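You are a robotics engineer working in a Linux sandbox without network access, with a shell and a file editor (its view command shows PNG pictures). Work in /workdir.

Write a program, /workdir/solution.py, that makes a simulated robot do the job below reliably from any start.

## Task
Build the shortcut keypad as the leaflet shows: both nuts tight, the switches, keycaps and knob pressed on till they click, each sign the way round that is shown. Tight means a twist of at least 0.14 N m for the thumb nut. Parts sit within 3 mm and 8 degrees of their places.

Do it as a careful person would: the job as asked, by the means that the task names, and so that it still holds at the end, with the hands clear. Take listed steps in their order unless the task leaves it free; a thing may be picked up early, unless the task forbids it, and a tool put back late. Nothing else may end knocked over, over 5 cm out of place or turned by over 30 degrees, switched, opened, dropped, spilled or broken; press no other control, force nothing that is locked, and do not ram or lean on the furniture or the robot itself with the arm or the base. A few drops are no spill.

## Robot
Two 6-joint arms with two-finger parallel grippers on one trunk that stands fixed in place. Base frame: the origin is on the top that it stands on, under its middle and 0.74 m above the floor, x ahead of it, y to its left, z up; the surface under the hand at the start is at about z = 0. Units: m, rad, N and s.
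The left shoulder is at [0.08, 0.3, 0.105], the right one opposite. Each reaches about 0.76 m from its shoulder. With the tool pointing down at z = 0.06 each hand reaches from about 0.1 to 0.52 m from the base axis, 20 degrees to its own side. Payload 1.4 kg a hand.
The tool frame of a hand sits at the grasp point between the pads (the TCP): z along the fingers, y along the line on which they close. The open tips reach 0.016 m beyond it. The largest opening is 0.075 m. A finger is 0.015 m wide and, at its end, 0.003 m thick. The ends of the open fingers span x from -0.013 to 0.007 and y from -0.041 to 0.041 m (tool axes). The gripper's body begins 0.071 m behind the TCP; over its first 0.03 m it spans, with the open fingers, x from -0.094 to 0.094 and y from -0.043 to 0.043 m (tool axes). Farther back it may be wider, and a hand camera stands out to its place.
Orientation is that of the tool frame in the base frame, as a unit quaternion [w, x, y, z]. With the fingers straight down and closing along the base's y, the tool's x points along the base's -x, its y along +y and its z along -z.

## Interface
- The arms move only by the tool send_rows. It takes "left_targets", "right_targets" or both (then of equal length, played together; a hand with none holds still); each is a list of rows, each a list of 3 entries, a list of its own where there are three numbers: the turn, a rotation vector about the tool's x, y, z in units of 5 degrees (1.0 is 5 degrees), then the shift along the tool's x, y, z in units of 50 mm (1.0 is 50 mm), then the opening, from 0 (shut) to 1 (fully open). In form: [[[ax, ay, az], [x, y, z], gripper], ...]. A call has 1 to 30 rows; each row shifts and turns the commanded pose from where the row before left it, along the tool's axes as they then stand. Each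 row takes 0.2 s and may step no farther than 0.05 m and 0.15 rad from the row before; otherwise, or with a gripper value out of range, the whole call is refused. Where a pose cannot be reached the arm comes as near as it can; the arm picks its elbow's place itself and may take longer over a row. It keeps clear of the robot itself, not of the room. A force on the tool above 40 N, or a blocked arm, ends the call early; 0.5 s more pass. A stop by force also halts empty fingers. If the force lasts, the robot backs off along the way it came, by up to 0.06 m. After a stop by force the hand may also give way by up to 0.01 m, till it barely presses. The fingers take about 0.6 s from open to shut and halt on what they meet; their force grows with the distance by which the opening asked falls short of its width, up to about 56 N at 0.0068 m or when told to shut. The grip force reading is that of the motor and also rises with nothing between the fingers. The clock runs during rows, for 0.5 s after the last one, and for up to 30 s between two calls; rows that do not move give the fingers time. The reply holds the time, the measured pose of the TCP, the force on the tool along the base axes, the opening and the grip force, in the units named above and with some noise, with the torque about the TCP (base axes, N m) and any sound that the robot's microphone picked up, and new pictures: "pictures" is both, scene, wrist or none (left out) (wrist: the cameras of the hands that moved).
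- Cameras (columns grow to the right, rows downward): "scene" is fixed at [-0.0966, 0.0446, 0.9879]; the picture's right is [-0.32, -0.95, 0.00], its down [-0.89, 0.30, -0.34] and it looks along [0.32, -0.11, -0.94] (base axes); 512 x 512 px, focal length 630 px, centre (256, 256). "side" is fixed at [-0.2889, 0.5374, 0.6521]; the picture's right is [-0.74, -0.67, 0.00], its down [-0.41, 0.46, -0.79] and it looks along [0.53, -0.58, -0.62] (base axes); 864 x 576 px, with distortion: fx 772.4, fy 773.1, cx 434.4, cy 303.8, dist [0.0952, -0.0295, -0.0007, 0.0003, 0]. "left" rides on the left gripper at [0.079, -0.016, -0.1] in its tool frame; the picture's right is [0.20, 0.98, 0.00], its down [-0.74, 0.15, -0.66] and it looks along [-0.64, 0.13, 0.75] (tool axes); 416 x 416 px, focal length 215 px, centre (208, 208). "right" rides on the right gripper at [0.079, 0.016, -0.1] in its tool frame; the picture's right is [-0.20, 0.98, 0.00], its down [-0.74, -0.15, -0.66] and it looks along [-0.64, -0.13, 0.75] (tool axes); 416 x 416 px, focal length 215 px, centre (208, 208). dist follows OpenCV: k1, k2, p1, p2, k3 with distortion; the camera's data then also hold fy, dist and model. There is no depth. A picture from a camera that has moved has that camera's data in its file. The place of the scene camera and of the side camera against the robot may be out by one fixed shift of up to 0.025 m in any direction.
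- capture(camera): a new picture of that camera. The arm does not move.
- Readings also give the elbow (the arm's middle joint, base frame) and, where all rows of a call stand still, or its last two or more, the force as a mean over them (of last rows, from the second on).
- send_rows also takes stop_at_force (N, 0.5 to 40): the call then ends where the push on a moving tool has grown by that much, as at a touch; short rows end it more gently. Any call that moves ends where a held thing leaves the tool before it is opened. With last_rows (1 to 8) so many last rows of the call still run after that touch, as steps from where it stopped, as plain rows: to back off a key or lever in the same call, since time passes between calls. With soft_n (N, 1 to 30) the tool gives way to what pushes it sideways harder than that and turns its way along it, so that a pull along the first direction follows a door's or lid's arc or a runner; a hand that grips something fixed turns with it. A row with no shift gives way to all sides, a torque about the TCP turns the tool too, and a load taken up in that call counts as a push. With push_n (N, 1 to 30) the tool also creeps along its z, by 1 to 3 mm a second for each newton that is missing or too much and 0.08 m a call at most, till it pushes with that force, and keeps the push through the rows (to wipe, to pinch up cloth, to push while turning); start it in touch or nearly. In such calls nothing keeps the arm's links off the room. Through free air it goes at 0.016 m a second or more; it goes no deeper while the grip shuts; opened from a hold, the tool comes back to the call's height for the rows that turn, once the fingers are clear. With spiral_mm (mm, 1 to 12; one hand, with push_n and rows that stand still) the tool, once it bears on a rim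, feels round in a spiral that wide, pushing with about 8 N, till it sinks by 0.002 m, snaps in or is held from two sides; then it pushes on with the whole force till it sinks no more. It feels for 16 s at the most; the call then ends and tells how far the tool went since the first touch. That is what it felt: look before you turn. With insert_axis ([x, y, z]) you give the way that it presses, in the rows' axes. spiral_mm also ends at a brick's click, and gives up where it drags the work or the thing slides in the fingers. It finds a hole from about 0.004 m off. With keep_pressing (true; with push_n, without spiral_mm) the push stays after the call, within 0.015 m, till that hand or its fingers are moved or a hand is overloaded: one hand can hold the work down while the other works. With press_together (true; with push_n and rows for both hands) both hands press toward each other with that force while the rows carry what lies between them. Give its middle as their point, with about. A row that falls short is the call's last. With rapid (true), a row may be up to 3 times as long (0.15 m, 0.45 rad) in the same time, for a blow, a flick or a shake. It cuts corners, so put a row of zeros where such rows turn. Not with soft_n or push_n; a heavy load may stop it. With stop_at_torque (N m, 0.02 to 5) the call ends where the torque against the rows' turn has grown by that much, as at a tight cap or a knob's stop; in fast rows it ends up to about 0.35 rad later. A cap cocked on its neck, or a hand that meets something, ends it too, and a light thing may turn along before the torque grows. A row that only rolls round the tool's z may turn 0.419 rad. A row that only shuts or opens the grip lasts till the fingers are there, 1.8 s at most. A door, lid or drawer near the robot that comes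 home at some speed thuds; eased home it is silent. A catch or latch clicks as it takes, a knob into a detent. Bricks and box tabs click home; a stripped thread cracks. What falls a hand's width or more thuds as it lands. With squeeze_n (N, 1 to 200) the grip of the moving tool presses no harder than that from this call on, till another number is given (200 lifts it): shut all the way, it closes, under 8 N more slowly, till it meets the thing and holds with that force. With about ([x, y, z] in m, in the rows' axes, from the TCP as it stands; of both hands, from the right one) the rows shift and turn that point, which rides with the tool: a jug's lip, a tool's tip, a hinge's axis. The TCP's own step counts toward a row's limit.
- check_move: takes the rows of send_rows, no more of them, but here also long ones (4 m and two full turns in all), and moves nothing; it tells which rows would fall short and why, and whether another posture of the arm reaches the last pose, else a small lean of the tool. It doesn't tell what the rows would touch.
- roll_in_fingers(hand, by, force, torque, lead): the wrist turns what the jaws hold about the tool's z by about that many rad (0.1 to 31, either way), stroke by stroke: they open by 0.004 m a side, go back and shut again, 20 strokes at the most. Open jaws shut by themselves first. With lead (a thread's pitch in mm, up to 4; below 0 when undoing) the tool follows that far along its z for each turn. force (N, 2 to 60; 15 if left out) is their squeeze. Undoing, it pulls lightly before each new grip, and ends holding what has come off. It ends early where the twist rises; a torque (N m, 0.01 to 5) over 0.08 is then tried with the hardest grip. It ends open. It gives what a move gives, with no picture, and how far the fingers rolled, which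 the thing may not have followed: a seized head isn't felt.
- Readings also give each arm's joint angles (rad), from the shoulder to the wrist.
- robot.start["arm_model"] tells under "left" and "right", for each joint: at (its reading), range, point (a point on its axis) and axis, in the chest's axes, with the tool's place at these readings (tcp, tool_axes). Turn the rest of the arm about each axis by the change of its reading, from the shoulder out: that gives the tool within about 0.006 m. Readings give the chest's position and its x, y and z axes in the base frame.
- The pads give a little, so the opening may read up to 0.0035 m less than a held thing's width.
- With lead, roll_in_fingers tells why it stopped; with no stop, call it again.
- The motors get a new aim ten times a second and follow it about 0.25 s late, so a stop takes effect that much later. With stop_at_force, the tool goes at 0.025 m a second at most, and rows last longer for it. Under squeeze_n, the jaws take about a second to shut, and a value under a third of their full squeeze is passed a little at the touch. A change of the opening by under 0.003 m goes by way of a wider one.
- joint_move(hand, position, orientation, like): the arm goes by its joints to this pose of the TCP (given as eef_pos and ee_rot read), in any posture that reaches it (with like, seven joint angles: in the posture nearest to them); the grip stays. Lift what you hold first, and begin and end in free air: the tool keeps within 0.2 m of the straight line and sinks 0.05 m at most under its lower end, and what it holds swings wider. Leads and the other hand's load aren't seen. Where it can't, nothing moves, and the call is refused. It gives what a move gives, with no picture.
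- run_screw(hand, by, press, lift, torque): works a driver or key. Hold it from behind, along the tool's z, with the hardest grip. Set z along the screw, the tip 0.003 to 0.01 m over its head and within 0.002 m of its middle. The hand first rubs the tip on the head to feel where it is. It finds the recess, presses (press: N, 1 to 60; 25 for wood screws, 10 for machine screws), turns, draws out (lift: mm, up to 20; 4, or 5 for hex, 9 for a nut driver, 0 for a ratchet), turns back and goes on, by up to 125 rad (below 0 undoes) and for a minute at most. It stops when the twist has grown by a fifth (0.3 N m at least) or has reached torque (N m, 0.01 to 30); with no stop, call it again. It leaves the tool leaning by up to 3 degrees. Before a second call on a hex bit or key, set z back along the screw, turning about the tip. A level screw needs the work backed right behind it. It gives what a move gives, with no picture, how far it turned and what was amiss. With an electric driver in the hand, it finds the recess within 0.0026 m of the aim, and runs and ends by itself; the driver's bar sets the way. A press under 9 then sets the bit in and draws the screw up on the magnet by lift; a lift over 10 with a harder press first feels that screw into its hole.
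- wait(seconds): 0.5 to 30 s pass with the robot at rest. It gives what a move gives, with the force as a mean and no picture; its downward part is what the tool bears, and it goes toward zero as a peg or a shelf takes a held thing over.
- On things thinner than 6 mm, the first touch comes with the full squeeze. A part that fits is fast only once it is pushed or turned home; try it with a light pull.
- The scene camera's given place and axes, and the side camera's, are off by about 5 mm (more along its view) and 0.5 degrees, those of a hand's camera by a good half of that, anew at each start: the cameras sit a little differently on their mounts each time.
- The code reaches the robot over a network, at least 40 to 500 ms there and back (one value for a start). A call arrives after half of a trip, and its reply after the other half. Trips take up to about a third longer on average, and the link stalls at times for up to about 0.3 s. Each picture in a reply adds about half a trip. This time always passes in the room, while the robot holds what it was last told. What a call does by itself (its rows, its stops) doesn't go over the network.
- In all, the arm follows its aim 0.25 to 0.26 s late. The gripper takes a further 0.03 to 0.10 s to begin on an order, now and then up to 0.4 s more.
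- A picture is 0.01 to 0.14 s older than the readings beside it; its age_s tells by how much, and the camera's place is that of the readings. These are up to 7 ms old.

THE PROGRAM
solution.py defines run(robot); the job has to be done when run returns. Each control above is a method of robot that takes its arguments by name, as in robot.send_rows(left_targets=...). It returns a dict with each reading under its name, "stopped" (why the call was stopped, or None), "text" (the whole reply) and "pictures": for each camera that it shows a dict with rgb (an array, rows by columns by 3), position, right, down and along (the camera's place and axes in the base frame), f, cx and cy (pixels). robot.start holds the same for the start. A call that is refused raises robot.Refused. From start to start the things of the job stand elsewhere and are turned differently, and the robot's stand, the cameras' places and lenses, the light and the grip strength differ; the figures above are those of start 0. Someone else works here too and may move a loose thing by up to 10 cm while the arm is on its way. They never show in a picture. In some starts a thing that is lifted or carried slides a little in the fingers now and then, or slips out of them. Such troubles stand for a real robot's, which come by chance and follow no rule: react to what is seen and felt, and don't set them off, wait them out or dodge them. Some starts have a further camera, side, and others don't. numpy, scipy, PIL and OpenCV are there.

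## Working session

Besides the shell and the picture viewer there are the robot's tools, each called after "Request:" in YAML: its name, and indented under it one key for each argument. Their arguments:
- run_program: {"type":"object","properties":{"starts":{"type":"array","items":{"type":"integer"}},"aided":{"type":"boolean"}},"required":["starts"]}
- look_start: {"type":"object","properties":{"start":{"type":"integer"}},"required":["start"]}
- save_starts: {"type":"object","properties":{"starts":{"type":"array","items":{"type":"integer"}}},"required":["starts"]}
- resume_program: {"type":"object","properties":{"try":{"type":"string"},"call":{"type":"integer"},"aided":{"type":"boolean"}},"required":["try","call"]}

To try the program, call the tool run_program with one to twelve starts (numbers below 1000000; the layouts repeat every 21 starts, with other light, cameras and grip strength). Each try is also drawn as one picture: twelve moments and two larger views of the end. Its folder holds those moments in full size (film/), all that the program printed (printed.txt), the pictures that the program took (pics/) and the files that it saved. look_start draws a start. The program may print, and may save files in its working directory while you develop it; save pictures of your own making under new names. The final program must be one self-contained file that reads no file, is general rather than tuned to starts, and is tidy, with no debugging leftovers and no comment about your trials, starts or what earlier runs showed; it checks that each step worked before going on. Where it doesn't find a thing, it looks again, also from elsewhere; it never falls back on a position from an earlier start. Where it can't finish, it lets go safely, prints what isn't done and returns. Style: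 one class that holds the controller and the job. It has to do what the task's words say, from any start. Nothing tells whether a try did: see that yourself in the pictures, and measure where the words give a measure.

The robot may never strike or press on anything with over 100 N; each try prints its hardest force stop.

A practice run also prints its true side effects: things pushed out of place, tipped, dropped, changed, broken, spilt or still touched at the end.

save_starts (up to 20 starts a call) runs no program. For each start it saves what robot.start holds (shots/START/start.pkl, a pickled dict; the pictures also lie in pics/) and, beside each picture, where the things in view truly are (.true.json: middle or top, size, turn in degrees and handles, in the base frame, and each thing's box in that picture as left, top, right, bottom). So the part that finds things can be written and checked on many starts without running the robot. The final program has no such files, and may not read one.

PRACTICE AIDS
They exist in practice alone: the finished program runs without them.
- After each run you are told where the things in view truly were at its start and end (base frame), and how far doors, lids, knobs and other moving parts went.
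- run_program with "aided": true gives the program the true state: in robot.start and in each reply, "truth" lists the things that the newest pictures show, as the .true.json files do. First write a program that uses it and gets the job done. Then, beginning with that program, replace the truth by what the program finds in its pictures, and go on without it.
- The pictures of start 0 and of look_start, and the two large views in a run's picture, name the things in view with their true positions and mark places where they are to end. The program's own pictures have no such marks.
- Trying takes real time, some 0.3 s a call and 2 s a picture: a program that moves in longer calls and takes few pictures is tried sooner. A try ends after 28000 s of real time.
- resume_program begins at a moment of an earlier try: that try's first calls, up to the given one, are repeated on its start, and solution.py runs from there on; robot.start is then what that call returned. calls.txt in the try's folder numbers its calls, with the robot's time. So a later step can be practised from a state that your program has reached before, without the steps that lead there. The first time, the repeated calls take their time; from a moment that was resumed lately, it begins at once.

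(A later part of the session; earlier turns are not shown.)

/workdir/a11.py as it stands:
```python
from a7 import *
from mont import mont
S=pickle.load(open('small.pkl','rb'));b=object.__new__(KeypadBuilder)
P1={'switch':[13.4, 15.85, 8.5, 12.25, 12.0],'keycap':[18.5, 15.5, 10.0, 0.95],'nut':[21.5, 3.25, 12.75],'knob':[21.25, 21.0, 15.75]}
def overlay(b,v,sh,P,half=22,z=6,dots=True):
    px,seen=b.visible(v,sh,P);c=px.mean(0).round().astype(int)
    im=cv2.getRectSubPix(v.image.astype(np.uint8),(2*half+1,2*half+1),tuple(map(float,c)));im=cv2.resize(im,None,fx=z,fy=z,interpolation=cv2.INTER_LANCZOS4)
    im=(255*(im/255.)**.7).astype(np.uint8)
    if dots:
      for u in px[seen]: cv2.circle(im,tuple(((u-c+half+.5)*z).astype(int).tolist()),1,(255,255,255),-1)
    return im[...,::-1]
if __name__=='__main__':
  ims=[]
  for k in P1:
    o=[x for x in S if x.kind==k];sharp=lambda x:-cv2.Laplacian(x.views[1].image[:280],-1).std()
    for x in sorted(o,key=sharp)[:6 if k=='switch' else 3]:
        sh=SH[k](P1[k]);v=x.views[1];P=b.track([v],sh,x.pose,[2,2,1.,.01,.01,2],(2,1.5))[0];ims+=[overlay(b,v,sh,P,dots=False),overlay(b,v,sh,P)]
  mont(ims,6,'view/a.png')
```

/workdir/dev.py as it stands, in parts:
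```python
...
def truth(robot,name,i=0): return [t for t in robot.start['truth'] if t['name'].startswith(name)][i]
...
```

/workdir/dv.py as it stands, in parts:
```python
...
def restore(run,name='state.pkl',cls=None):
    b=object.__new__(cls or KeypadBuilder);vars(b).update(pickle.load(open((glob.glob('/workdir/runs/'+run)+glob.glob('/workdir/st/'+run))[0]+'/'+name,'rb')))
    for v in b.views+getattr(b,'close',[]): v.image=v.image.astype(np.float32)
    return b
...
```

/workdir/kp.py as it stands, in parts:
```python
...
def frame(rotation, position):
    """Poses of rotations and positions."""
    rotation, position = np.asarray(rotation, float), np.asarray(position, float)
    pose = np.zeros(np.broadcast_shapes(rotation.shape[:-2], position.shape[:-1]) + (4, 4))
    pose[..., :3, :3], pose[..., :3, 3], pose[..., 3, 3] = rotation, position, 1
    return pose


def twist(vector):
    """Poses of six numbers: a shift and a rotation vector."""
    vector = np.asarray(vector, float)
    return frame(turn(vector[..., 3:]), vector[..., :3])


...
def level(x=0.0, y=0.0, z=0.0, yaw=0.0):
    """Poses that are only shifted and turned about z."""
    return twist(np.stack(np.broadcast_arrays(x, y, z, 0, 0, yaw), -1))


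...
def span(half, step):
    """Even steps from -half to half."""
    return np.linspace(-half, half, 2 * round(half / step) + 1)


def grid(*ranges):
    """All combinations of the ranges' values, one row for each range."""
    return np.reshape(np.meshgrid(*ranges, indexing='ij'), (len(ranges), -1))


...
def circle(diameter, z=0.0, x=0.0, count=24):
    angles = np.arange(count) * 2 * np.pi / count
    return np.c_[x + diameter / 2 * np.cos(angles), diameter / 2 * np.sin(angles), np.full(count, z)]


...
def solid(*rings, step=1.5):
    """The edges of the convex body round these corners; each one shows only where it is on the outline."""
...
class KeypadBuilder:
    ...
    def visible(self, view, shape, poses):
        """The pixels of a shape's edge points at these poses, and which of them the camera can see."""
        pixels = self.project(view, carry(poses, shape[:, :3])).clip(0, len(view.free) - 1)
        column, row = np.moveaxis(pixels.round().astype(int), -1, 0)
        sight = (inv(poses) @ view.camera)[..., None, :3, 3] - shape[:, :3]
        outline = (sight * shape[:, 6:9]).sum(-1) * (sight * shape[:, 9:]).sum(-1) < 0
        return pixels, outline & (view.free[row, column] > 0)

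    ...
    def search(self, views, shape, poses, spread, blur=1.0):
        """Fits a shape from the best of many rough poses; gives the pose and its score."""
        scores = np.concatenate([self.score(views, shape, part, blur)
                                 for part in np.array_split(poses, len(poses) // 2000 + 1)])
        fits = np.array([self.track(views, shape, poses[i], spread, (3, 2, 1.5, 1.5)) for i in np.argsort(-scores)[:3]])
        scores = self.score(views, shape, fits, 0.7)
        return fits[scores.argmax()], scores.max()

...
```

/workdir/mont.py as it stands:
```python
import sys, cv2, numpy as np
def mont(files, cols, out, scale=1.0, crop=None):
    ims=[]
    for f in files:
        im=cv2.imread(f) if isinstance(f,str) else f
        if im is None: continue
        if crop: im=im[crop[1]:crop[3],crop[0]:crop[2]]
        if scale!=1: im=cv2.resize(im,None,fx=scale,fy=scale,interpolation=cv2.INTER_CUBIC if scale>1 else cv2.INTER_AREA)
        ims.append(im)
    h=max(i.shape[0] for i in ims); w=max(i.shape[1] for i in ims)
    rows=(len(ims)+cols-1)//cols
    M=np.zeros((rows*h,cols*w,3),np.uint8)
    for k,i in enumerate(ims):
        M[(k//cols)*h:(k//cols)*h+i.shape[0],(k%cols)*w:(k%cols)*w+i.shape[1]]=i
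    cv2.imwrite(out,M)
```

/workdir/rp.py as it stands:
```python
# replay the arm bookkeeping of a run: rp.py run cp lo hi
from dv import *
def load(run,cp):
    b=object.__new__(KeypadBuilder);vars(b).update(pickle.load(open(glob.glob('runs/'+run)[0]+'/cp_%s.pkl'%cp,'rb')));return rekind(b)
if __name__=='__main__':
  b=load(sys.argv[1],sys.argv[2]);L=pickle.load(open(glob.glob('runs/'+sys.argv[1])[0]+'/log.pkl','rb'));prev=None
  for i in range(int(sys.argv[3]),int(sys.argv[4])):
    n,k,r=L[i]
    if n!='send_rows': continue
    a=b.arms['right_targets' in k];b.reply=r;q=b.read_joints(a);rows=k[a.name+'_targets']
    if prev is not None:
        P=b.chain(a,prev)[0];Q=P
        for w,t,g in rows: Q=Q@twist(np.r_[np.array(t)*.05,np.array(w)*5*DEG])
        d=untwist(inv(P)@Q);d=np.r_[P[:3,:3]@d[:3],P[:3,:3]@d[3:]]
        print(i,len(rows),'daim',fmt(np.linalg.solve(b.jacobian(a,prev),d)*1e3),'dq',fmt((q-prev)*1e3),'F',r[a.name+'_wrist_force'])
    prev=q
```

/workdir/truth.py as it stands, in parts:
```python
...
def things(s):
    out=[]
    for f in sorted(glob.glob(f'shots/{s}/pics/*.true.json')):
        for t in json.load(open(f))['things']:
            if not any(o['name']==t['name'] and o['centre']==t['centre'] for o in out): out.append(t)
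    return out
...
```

View /workdir/view/a.png

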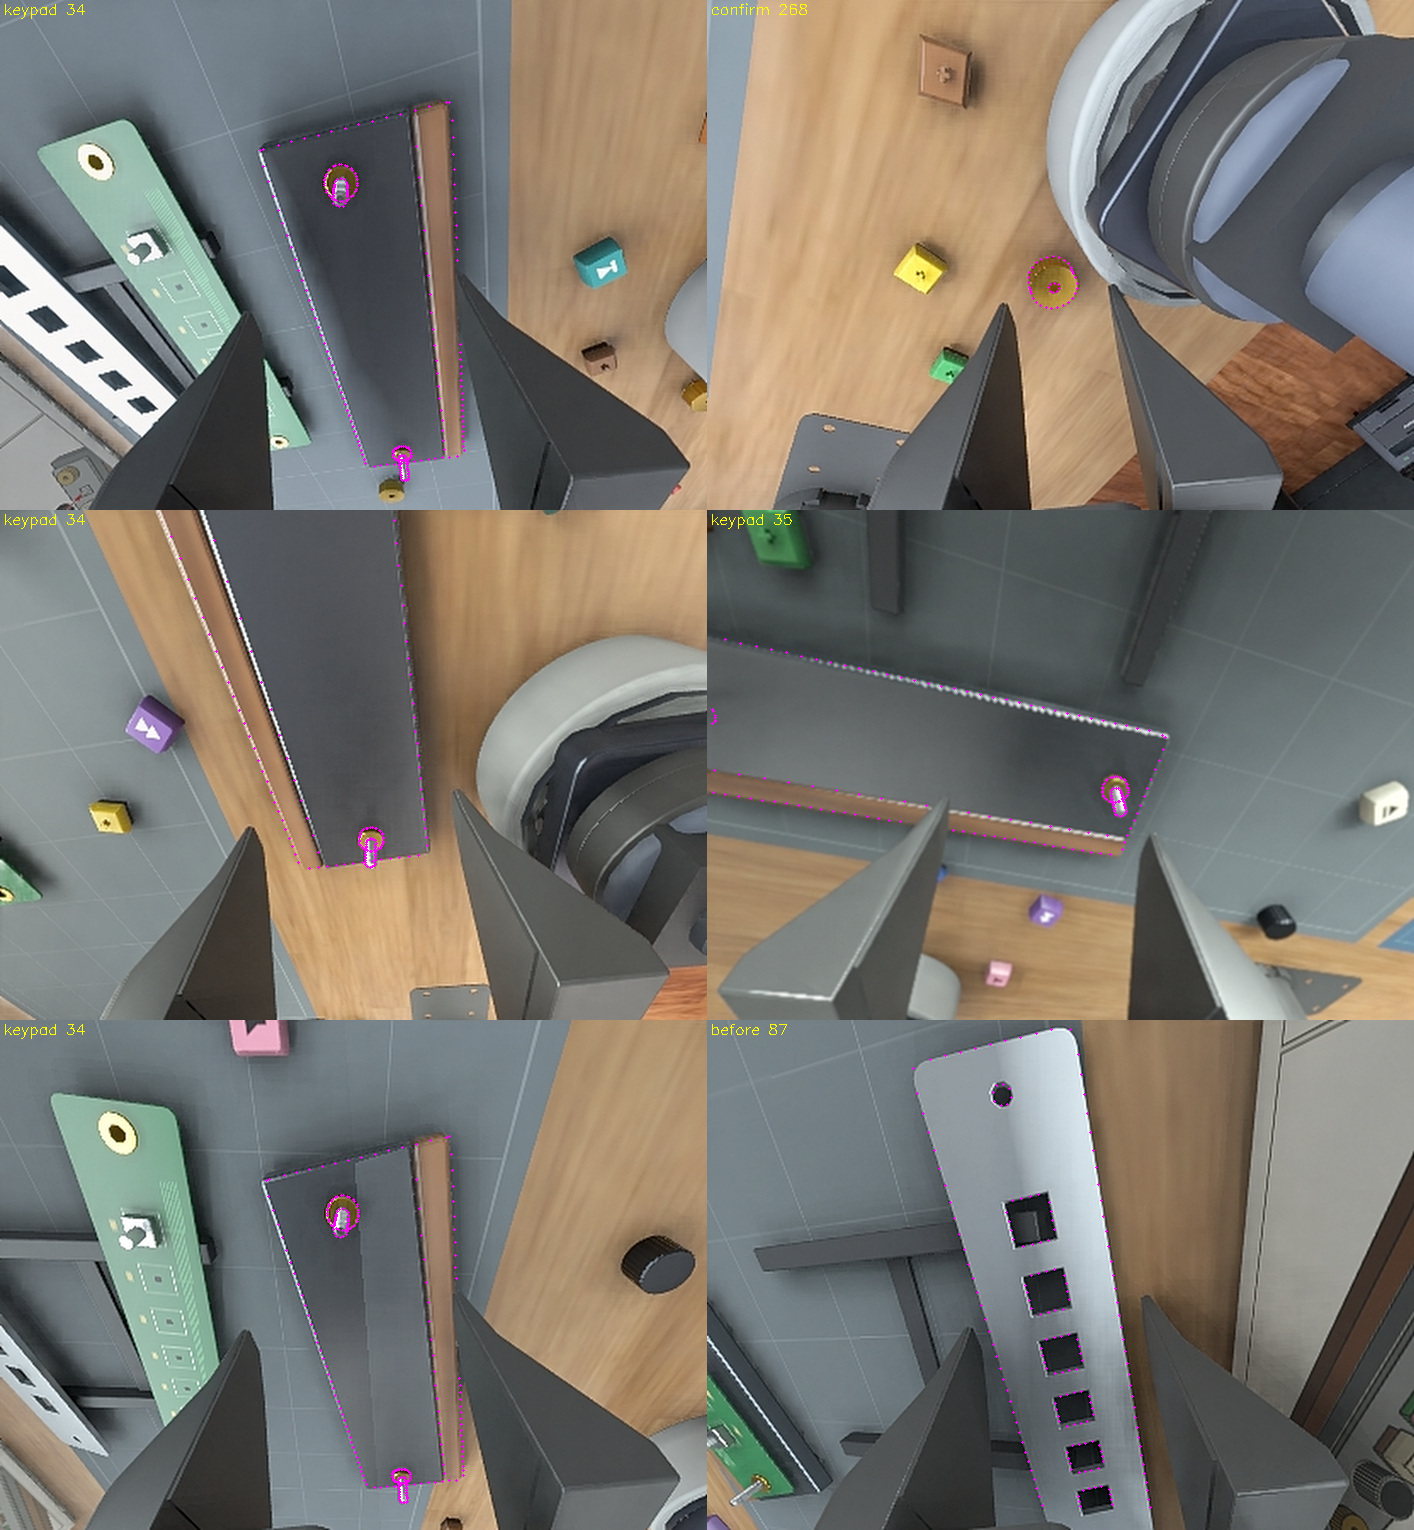

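```bash
cd /workdir; python3 - <<'E'
import pickle,truth,numpy as np
L=pickle.load(open('runs/039_start74/log.pkl','rb'))
for n,k,r in L[-3:]: print(n,{a:len(v) for a,v in k.items() if 'targets' in a},r.get('stopped'),r.get('heard'),r.get('right_eef_pos'),r.get('right_joint angles'),r.get('right_finger_gap'))
for s in range(21):
    T=[t for t in truth.things(s) if 'amplifier' not in t['name']];py=[t for t in T if 'plate' in t['name']][0]['centre'][1]
    T=[t for t in T if any(k in t['name'] for k in('thumb','key sw','keycap','knurled'))]
    P=np.array([t['centre'][:2] for t in T]);d=np.hypot(*P.T);a=np.minimum(np.hypot(P[:,0]-.06,P[:,1]-.3),np.hypot(P[:,0]-.06,P[:,1]+.3));B=[t for t in truth.things(s) if 'keypad base' in t['name']][0]
    print(s,len(T),'mast',(np.sort(d)[:3]*1e3).round(),'arm',(np.sort(a)[:2]*1e3).round(),'xmax',P[:,0].max(),'xmin',P[:,0].min(),'base',B['centre'][:2],B['yaw'])
E
ls runs/039_start74/film | tail -3; python3 -c "
from mont import mont;import glob
mont(sorted(glob.glob('runs/039_start74/film/*'))[-2:],2,'view/a.png')"
```

```text
send_rows {'right_targets': 1} None None [0.4628, -0.0925, 0.0228] [0.258, 0.939, 0.0, 0.979, 1.461, 1.222, 1.787] 0.0477
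check_move {'right_targets': 9} None None None None None
send_rows {'right_targets': 24} stopped in row 21 (right hand): the held thing left the tool; the commanded pose is now the measured one None [0.2857, -0.0914, 0.0513] [0.691, 0.548, 0.0, 1.485, 1.337, 1.517, 0.183] 0.032
0 13 mast [ 72.  87. 102.] arm [ 97. 123.] xmax 0.401 xmin 0.007 base [0.202, -0.019] -92.0
1 13 mast [107. 200. 242.] arm [100. 167.] xmax 0.441 xmin 0.031 base [0.118, -0.071] 93.0
2 13 mast [153. 164. 199.] arm [150. 150.] xmax 0.44 xmin 0.094 base [0.234, -0.091] -98.0
3 13 mast [ 87. 141. 156.] arm [ 98. 111.] xmax 0.36 xmin -0.004 base [0.215, -0.013] -87.0
4 13 mast [125. 174. 249.] arm [ 93. 106.] xmax 0.298 xmin 0.107 base [0.197, -0.121] -1.0
5 13 mast [282. 303. 366.] arm [ 91. 101.] xmax 0.435 xmin 0.028 base [0.226, 0.323] -85.0
6 13 mast [118. 152. 168.] arm [79. 95.] xmax 0.35 xmin 0.059 base [0.263, -0.046] -93.0
7 13 mast [120. 166. 203.] arm [ 96. 110.] xmax 0.451 xmin 0.046 base [0.248, 0.164] -88.0
8 13 mast [113. 166. 183.] arm [119. 178.] xmax 0.457 xmin 0.044 base [0.245, -0.097] -88.0
9 13 mast [131. 144. 199.] arm [108. 131.] xmax 0.388 xmin 0.13 base [0.239, -0.114] -91.0
10 13 mast [153. 209. 269.] arm [ 80. 100.] xmax 0.351 xmin 0.078 base [0.246, 0.096] -91.0
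11 13 mast [ 86. 141. 190.] arm [ 96. 132.] xmax 0.417 xmin 0.045 base [0.232, -0.081] -77.0
12 13 mast [142. 152. 171.] arm [131. 143.] xmax 0.414 xmin 0.068 base [0.266, 0.108] -88.0
13 13 mast [146. 152. 194.] arm [100. 114.] xmax 0.388 xmin 0.051 base [0.157, 0.022] 89.0
14 13 mast [ 70. 148. 220.] arm [131. 137.] xmax 0.437 xmin 0.066 base [0.248, 0.005] -102.0
15 13 mast [186. 193. 237.] arm [ 74. 101.] xmax 0.311 xmin 0.083 base [0.226, -0.076] -91.0
16 13 mast [141. 145. 269.] arm [129. 172.] xmax 0.44 xmin 0.136 base [0.248, 0.0] -90.0
17 13 mast [109. 153. 183.] arm [131. 154.] xmax 0.373 xmin 0.073 base [0.261, -0.001] -93.0
18 13 mast [168. 200. 211.] arm [102. 147.] xmax 0.441 xmin 0.126 base [0.26, 0.005] -87.0
19 13 mast [104. 151. 192.] arm [ 80. 180.] xmax 0.484 xmin 0.089 base [0.238, -0.069] -91.0
20 13 mast [183. 200. 224.] arm [119. 144.] xmax 0.438 xmin 0.09 base [0.234, -0.076] -93.0
09_168s.png
10_187s.png
11_198s.png
```

View /workdir/view/a.png

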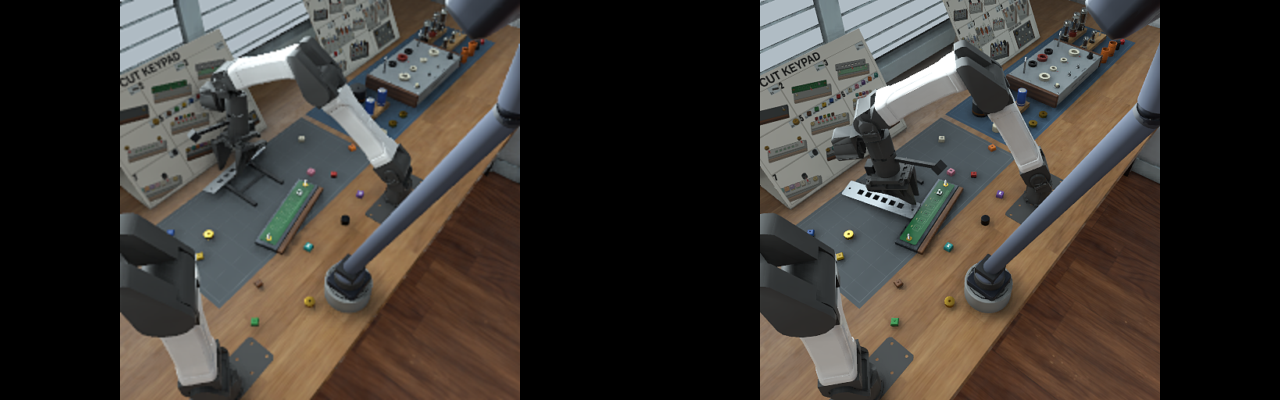

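```bash
cd /workdir; cat > t21.py <<'E'
from rp import *
from a11 import overlay
from mont import mont
L=pickle.load(open('runs/039_start74/log.pkl','rb'));r=L[-3][2];w,x,y,z=r['right_ee_rot'];P=frame(Rotation.from_quat([x,y,z,w]).as_matrix(),r['right_eef_pos']);o=[]
for w,t,g in L[-1][1]['right_targets']: P=P@twist(np.r_[np.array(t)*.05,np.array(w)*5*DEG]);o.append((P[[0,2],3]*1e3).round().astype(int).tolist())
print(o);ims=[]
for s in (63,64,66,68,70,74):
    b=restore('x_%d'%s);best=[]
    vs=[v for v in b.views if b.visible(v,solid(circle(100,0),circle(100,37),step=4),np.eye(4))[1].sum()>25]
    for d in (96,98,100,102,104):
      for h in (30,34,38,42):
        sh=solid(circle(d,0,count=32),circle(d,h,count=32),step=5);p,f=b.search(vs,sh,level(*grid(span(18,3),span(18,3))*MM),[3,3,1,.1,.1,.1],1.3);best.append((f,d,h,p,sh))
    best.sort(key=lambda x:-x[0]);print(s,len(vs),[(round(f,2),d,h,(p[:3,3]*1e3).round().tolist()) for f,d,h,p,sh in best[:3]])
    ims+=[overlay(b,v,best[0][4],best[0][3],half=75,z=2) for v in vs[:2]]
mont(ims,4,'view/a.png')
E
python3 t21.py
```

```text
[[467, 55], [467, 88], [467, 88], [452, 86], [438, 85], [423, 84], [408, 83], [394, 82], [380, 81], [367, 80], [354, 79], [343, 79], [331, 78], [321, 78], [311, 78], [302, 78], [295, 79], [288, 79], [282, 80], [276, 81], [272, 82], [268, 84], [265, 85], [262, 87]]
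63 4 [(np.float64(0.46), 100, 42, [1.0, 5.0, 1.0]), (np.float64(0.45), 98, 42, [3.0, 6.0, 2.0]), (np.float64(0.44), 102, 42, [-1.0, 5.0, 0.0])]
64 4 [(np.float64(0.43), 98, 42, [17.0, -0.0, 4.0]), (np.float64(0.42), 100, 42, [15.0, -1.0, 4.0]), (np.float64(0.42), 96, 42, [17.0, 1.0, 2.0])]
66 4 [(np.float64(0.52), 100, 42, [-3.0, -0.0, 3.0]), (np.float64(0.52), 98, 42, [-1.0, -0.0, 3.0]), (np.float64(0.5), 102, 38, [-4.0, -0.0, 2.0])]
68 4 [(np.float64(0.5), 100, 42, [-1.0, -1.0, 2.0]), (np.float64(0.49), 102, 42, [-3.0, -1.0, 0.0]), (np.float64(0.48), 98, 42, [-0.0, -1.0, 2.0])]
70 4 [(np.float64(0.54), 100, 42, [-11.0, -0.0, 1.0]), (np.float64(0.53), 102, 38, [-12.0, -0.0, 1.0]), (np.float64(0.53), 98, 42, [-9.0, -0.0, 2.0])]
74 5 [(np.float64(0.49), 100, 42, [2.0, -3.0, 1.0]), (np.float64(0.48), 98, 42, [4.0, -3.0, 2.0]), (np.float64(0.48), 102, 42, [0.0, -4.0, 0.0])]
```

View /workdir/view/a.png

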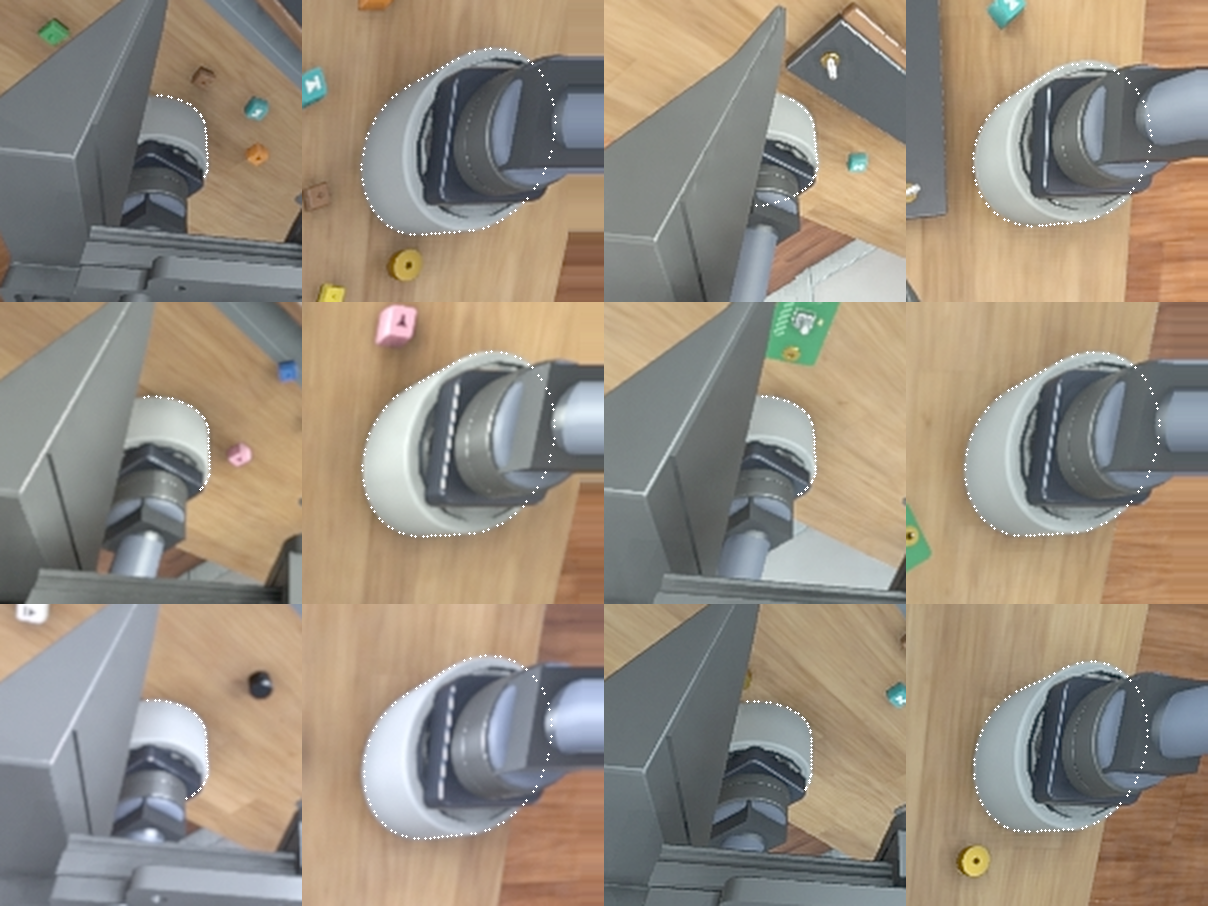

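```bash
cd /workdir; python3 - <<'E'
import pickle,glob
L=pickle.load(open('runs/039_start74/log.pkl','rb'))
print(L[-2][2]['text'][:600]);print(L[-1][2]['text'])
for f in sorted(glob.glob('runs/03[89]*/log.pkl')):
    L=pickle.load(open(f,'rb'));k0=set(L[1][2])|{'truth','heard'}
    for i,(n,k,r) in enumerate(L):
        e={a:str(v)[:150] for a,v in r.items() if a not in k0 and 'mean' not in a and 'allow' not in a}
        if n=='send_rows' and e: print(f[5:16],i,e)
E
grep trim runs/039_start74/log.txt | tail -14
```

```text
every row is in reach
clock: 197.9
left_eef_pos: [0.2057, 0.4816, 0.1775]
left_ee_rot: [0.065, -0.431, 0.899, 0.035]
left_wrist_force: [-0.1, -0.3, -0.1]
left_ft_torque: [0.0, -0.02, -0.03]
left_finger_gap: 0.0748
left_finger_force: 0.1
left_joint angles: [-0.89, -0.096, 0.0, 1.691, 1.398, 1.578, 0.003]
left_elbow: [0.0566, 0.2958, 0.3699]
right_eef_pos: [0.2857, -0.0914, 0.0513]
right_ee_rot: [-0.114, -0.246, 0.962, -0.024]
right_wrist_force: [-1.9, -1.0, -0.5]
right_ft_torque: [-0.02, -0.04, -0.03]
right_finger_gap: 0.032
right_finger_force: 0.1
right_joint angles: [0.691, 0.548, 0.0, 1.485, 1.337, 1.517, 0.183]
right_elbow: [0.1789, -0.1985, 0.3284]
right joints allow a turn about the tool's z of: [1.92, -2.269]
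chest position: [0.0, 0.0001, 0.105]
chest axes: [[1.0, 0.0, 0.0], [0.0, 1.0, 0.0], [0.0, 0.0, 1.0]]
stopped in row 21 (right hand): the held thing left the tool; the commanded pose is now the measured one
038_start63 219 {'stopped in row 5 (left hand)': 'the held thing left the tool; the commanded pose is now the measured one'}
038_start63 223 {'stopped in row 9 (left hand)': 'the held thing left the tool; the commanded pose is now the measured one'}
038_start63 243 {'left hand out of reach, approached as far as the arm can': "row 1 (row 1: the arm would meet the robot's body; short by 0.006 m and 0.017 rad)"}
038_start63 255 {'left hand out of reach, approached as far as the arm can': "row 1 (row 1: the arm would meet the robot's body; short by 0.009 m and 0.035 rad)"}
038_start63 256 {'left hand out of reach, approached as far as the arm can': "row 1 (row 1: the arm would meet the robot's body; short by 0.011 m and 0.0 rad)"}
038_start63 257 {'left hand out of reach, approached as far as the arm can': "row 1 (row 1: the arm would meet the robot's body; short by 0.011 m and 0.0 rad)"}
038_start63 258 {'left hand out of reach, approached as far as the arm can': "row 1 (row 1: the arm would meet the robot's body; short by 0.011 m and 0.0 rad)"}
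038_start63 259 {'left hand out of reach, approached as far as the arm can': "row 1 (row 1: the arm would meet the robot's body; short by 0.012 m and 0.0 rad)"}
038_start63 260 {'left hand out of reach, approached as far as the arm can': "row 1 (row 1: the arm would meet the robot's body; short by 0.012 m and 0.0 rad)"}
038_start63 261 {'left hand out of reach, approached as far as the arm can': "row 1 (row 1: the arm would meet the robot's body; short by 0.012 m and 0.0 rad)"}
038_start63 262 {'left hand out of reach, approached as far as the arm can': "row 1 (row 1: the arm would meet the robot's body; short by 0.012 m and 0.0 rad)"}
038_start63 263 {'left hand out of reach, approached as far as the arm can': "row 1 (row 1: the arm would meet the robot's body; short by 0.012 m and 0.0 rad)"}
038_start63 264 {'left hand out of reach, approached as far as the arm can': "row 1 (row 1: the arm would meet the robot's body; short by 0.012 m and 0.0 rad)"}
038_start63 268 {'left hand out of reach, approached as far as the arm can': "row 1 (row 1: the arm would meet the robot's body; short by 0.02 m and 0.017 rad)"}
038_start63 269 {'left hand out of reach, approached as far as the arm can': "row 1 (row 1: the arm would meet the robot's body; short by 0.008 m and 0.035 rad)"}
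038_start63 270 {'left hand out of reach, approached as far as the arm can': "row 4 (row 4: the arm would meet the robot's body; short by 0.005 m and 0.017 rad)"}
038_start63 271 {'left hand out of reach, approached as far as the arm can': "row 1 (row 1: the arm would meet the robot's body; short by 0.004 m and 0.017 rad)"}
038_start63 272 {'left hand out of reach, approached as far as the arm can': "row 1 (row 1: the arm would meet the robot's body; short by 0.015 m and 0.07 rad)"}
038_start64 115 {'left hand out of reach, approached as far as the arm can': "row 13 (row 13: the arm would meet the robot's body; short by 0.003 m and 0.0 rad)"}
039_start63 219 {'stopped in row 3 (right hand)': 'the torque grew by the amount asked; the commanded pose is now the measured one'}
039_start63 231 {'stopped in row 2 (right hand)': 'the torque grew by the amount asked; the commanded pose is now the measured one'}
039_start63 235 {'stopped in row 11 (right hand)': 'the torque grew by the amount asked; the commanded pose is now the measured one'}
039_start63 269 {'right hand out of reach, approached as far as the arm can': "row 1 (row 1: the arm would meet the robot's body; short by 0.023 m and 0.017 rad)"}
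039_start63 270 {'right hand out of reach, approached as far as the arm can': "row 1 (row 1: the arm would meet the robot's body; short by 0.017 m and 0.052 rad)"}
039_start63 271 {'right hand out of reach, approached as far as the arm can': "row 1 (row 1: the arm would meet the robot's body; short by 0.018 m and 0.035 rad)"}
039_start63 272 {'right hand out of reach, approached as far as the arm can': "row 1 (row 1: the arm would meet the robot's body; short by 0.019 m and 0.035 rad)"}
039_start63 273 {'right hand out of reach, approached as far as the arm can': "row 1 (row 1: the arm would meet the robot's body; short by 0.018 m and 0.035 rad)"}
039_start63 274 {'right hand out of reach, approached as far as the arm can': "row 1 (row 1: the arm would meet the robot's body; short by 0.019 m and 0.035 rad)"}
039_start63 275 {'right hand out of reach, approached as far as the arm can': "row 1 (row 1: the arm would meet the robot's body; short by 0.018 m and 0.035 rad)"}
039_start63 276 {'right hand out of reach, approached as far as the arm can': "row 1 (row 1: the arm would meet the robot's body; short by 0.019 m and 0.035 rad)"}
039_start63 277 {'right hand out of reach, approached as far as the arm can': "row 1 (row 1: the arm would meet the robot's body; short by 0.018 m and 0.035 rad)"}
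039_start63 278 {'right hand out of reach, approached as far as the arm can': "row 1 (row 1: the arm would meet the robot's body; short by 0.019 m and 0.035 rad)"}
039_start63 279 {'right hand out of reach, approached as far as the arm can': "row 1 (row 1: the arm would meet the robot's body; short by 0.019 m and 0.035 rad)"}
039_start63 280 {'right hand out of reach, approached as far as the arm can': "row 1 (row 1: the arm would meet the robot's body; short by 0.011 m and 0.0 rad)"}
039_start63 281 {'right hand out of reach, approached as far as the arm can': 'row 3 (row 3: joint 4 at its end (1 is at the shoulder); short by 0.011 m and 0.0 rad)'}
039_start74 90 {'stopped in row 21 (right hand)': 'the held thing left the tool; the commanded pose is now the measured one'}
60 153s   trim [0.4 0.2 0.0 -4.8] [-0.4 0.0 -1.5 0.0 0.0 0.0] [3.5 0.0 -8.8 0.1 -0.1 1.1]
61 154s   trim [-0.0 -0.1 0.0 -4.3] [-0.3 -0.0 0.4 0.0 0.0 0.0] [3.3 -0.2 -7.6 -0.5 -0.5 -0.5]
74 176s   trim [4.2 0.4 4.8 -20.8] [-1.8 -4.0 -14.6 0.0 0.0 0.0] [-2.6 5.9 -10.0 8.4 -3.6 9.2]
75 177s   trim [0.5 -0.8 0.5 -25.9] [-2.0 -1.2 0.0 0.0 0.0 0.0] [-3.6 -11.7 -1.3 1.5 -1.4 3.6]
76 178s   trim [-1.0 -0.8 -4.1 -12.2] [-1.1 8.4 2.6 0.0 0.0 0.0] [0.7 12.6 0.8 2.9 6.3 7.8]
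77 179s   trim [-1.0 -0.8 -4.1 -12.9] [-1.2 8.4 2.7 0.0 0.0 0.0] [0.4 18.0 5.2 2.7 2.4 2.9]
78 180s   trim [-1.1 -0.9 -4.1 -13.1] [-1.3 8.1 3.3 0.0 0.0 0.0] [1.5 18.0 3.8 -1.5 0.9 0.5]
79 181s   trim [-0.2 -1.6 -3.9 -12.3] [-3.5 8.9 0.8 0.0 0.0 0.0] [2.0 18.0 9.1 1.5 -1.5 2.1]
80 182s   trim [-1.4 -0.6 -4.3 -10.4] [-0.6 8.3 3.8 0.0 0.0 0.0] [-2.9 18.0 -1.3 1.5 -1.5 3.6]
81 183s   trim [-1.0 -0.5 -4.3 -7.2] [-0.4 9.4 1.6 0.0 0.0 0.0] [-0.2 18.0 6.6 -0.5 -1.5 3.3]
82 184s   trim [-1.2 -0.5 -4.2 -6.6] [-0.5 8.6 2.8 0.0 0.0 0.0] [0.7 18.0 -1.3 -2.6 2.4 2.2]
83 186s   trim [-1.0 -0.4 -4.1 -9.4] [-0.2 9.0 1.7 0.0 0.0 0.0] [-0.2 18.0 4.2 1.5 -0.1 3.0]
84 187s   trim [-0.8 -0.5 -3.9 -8.2] [-0.7 8.7 1.1 0.0 0.0 0.0] [0.9 18.0 4.2 1.5 2.1 1.2]
85 188s   trim [-1.3 -0.9 -3.7 -8.1] [-1.2 6.6 4.5 0.0 0.0 0.0] [-0.8 18.0 3.8 1.2 2.2 0.3]
```

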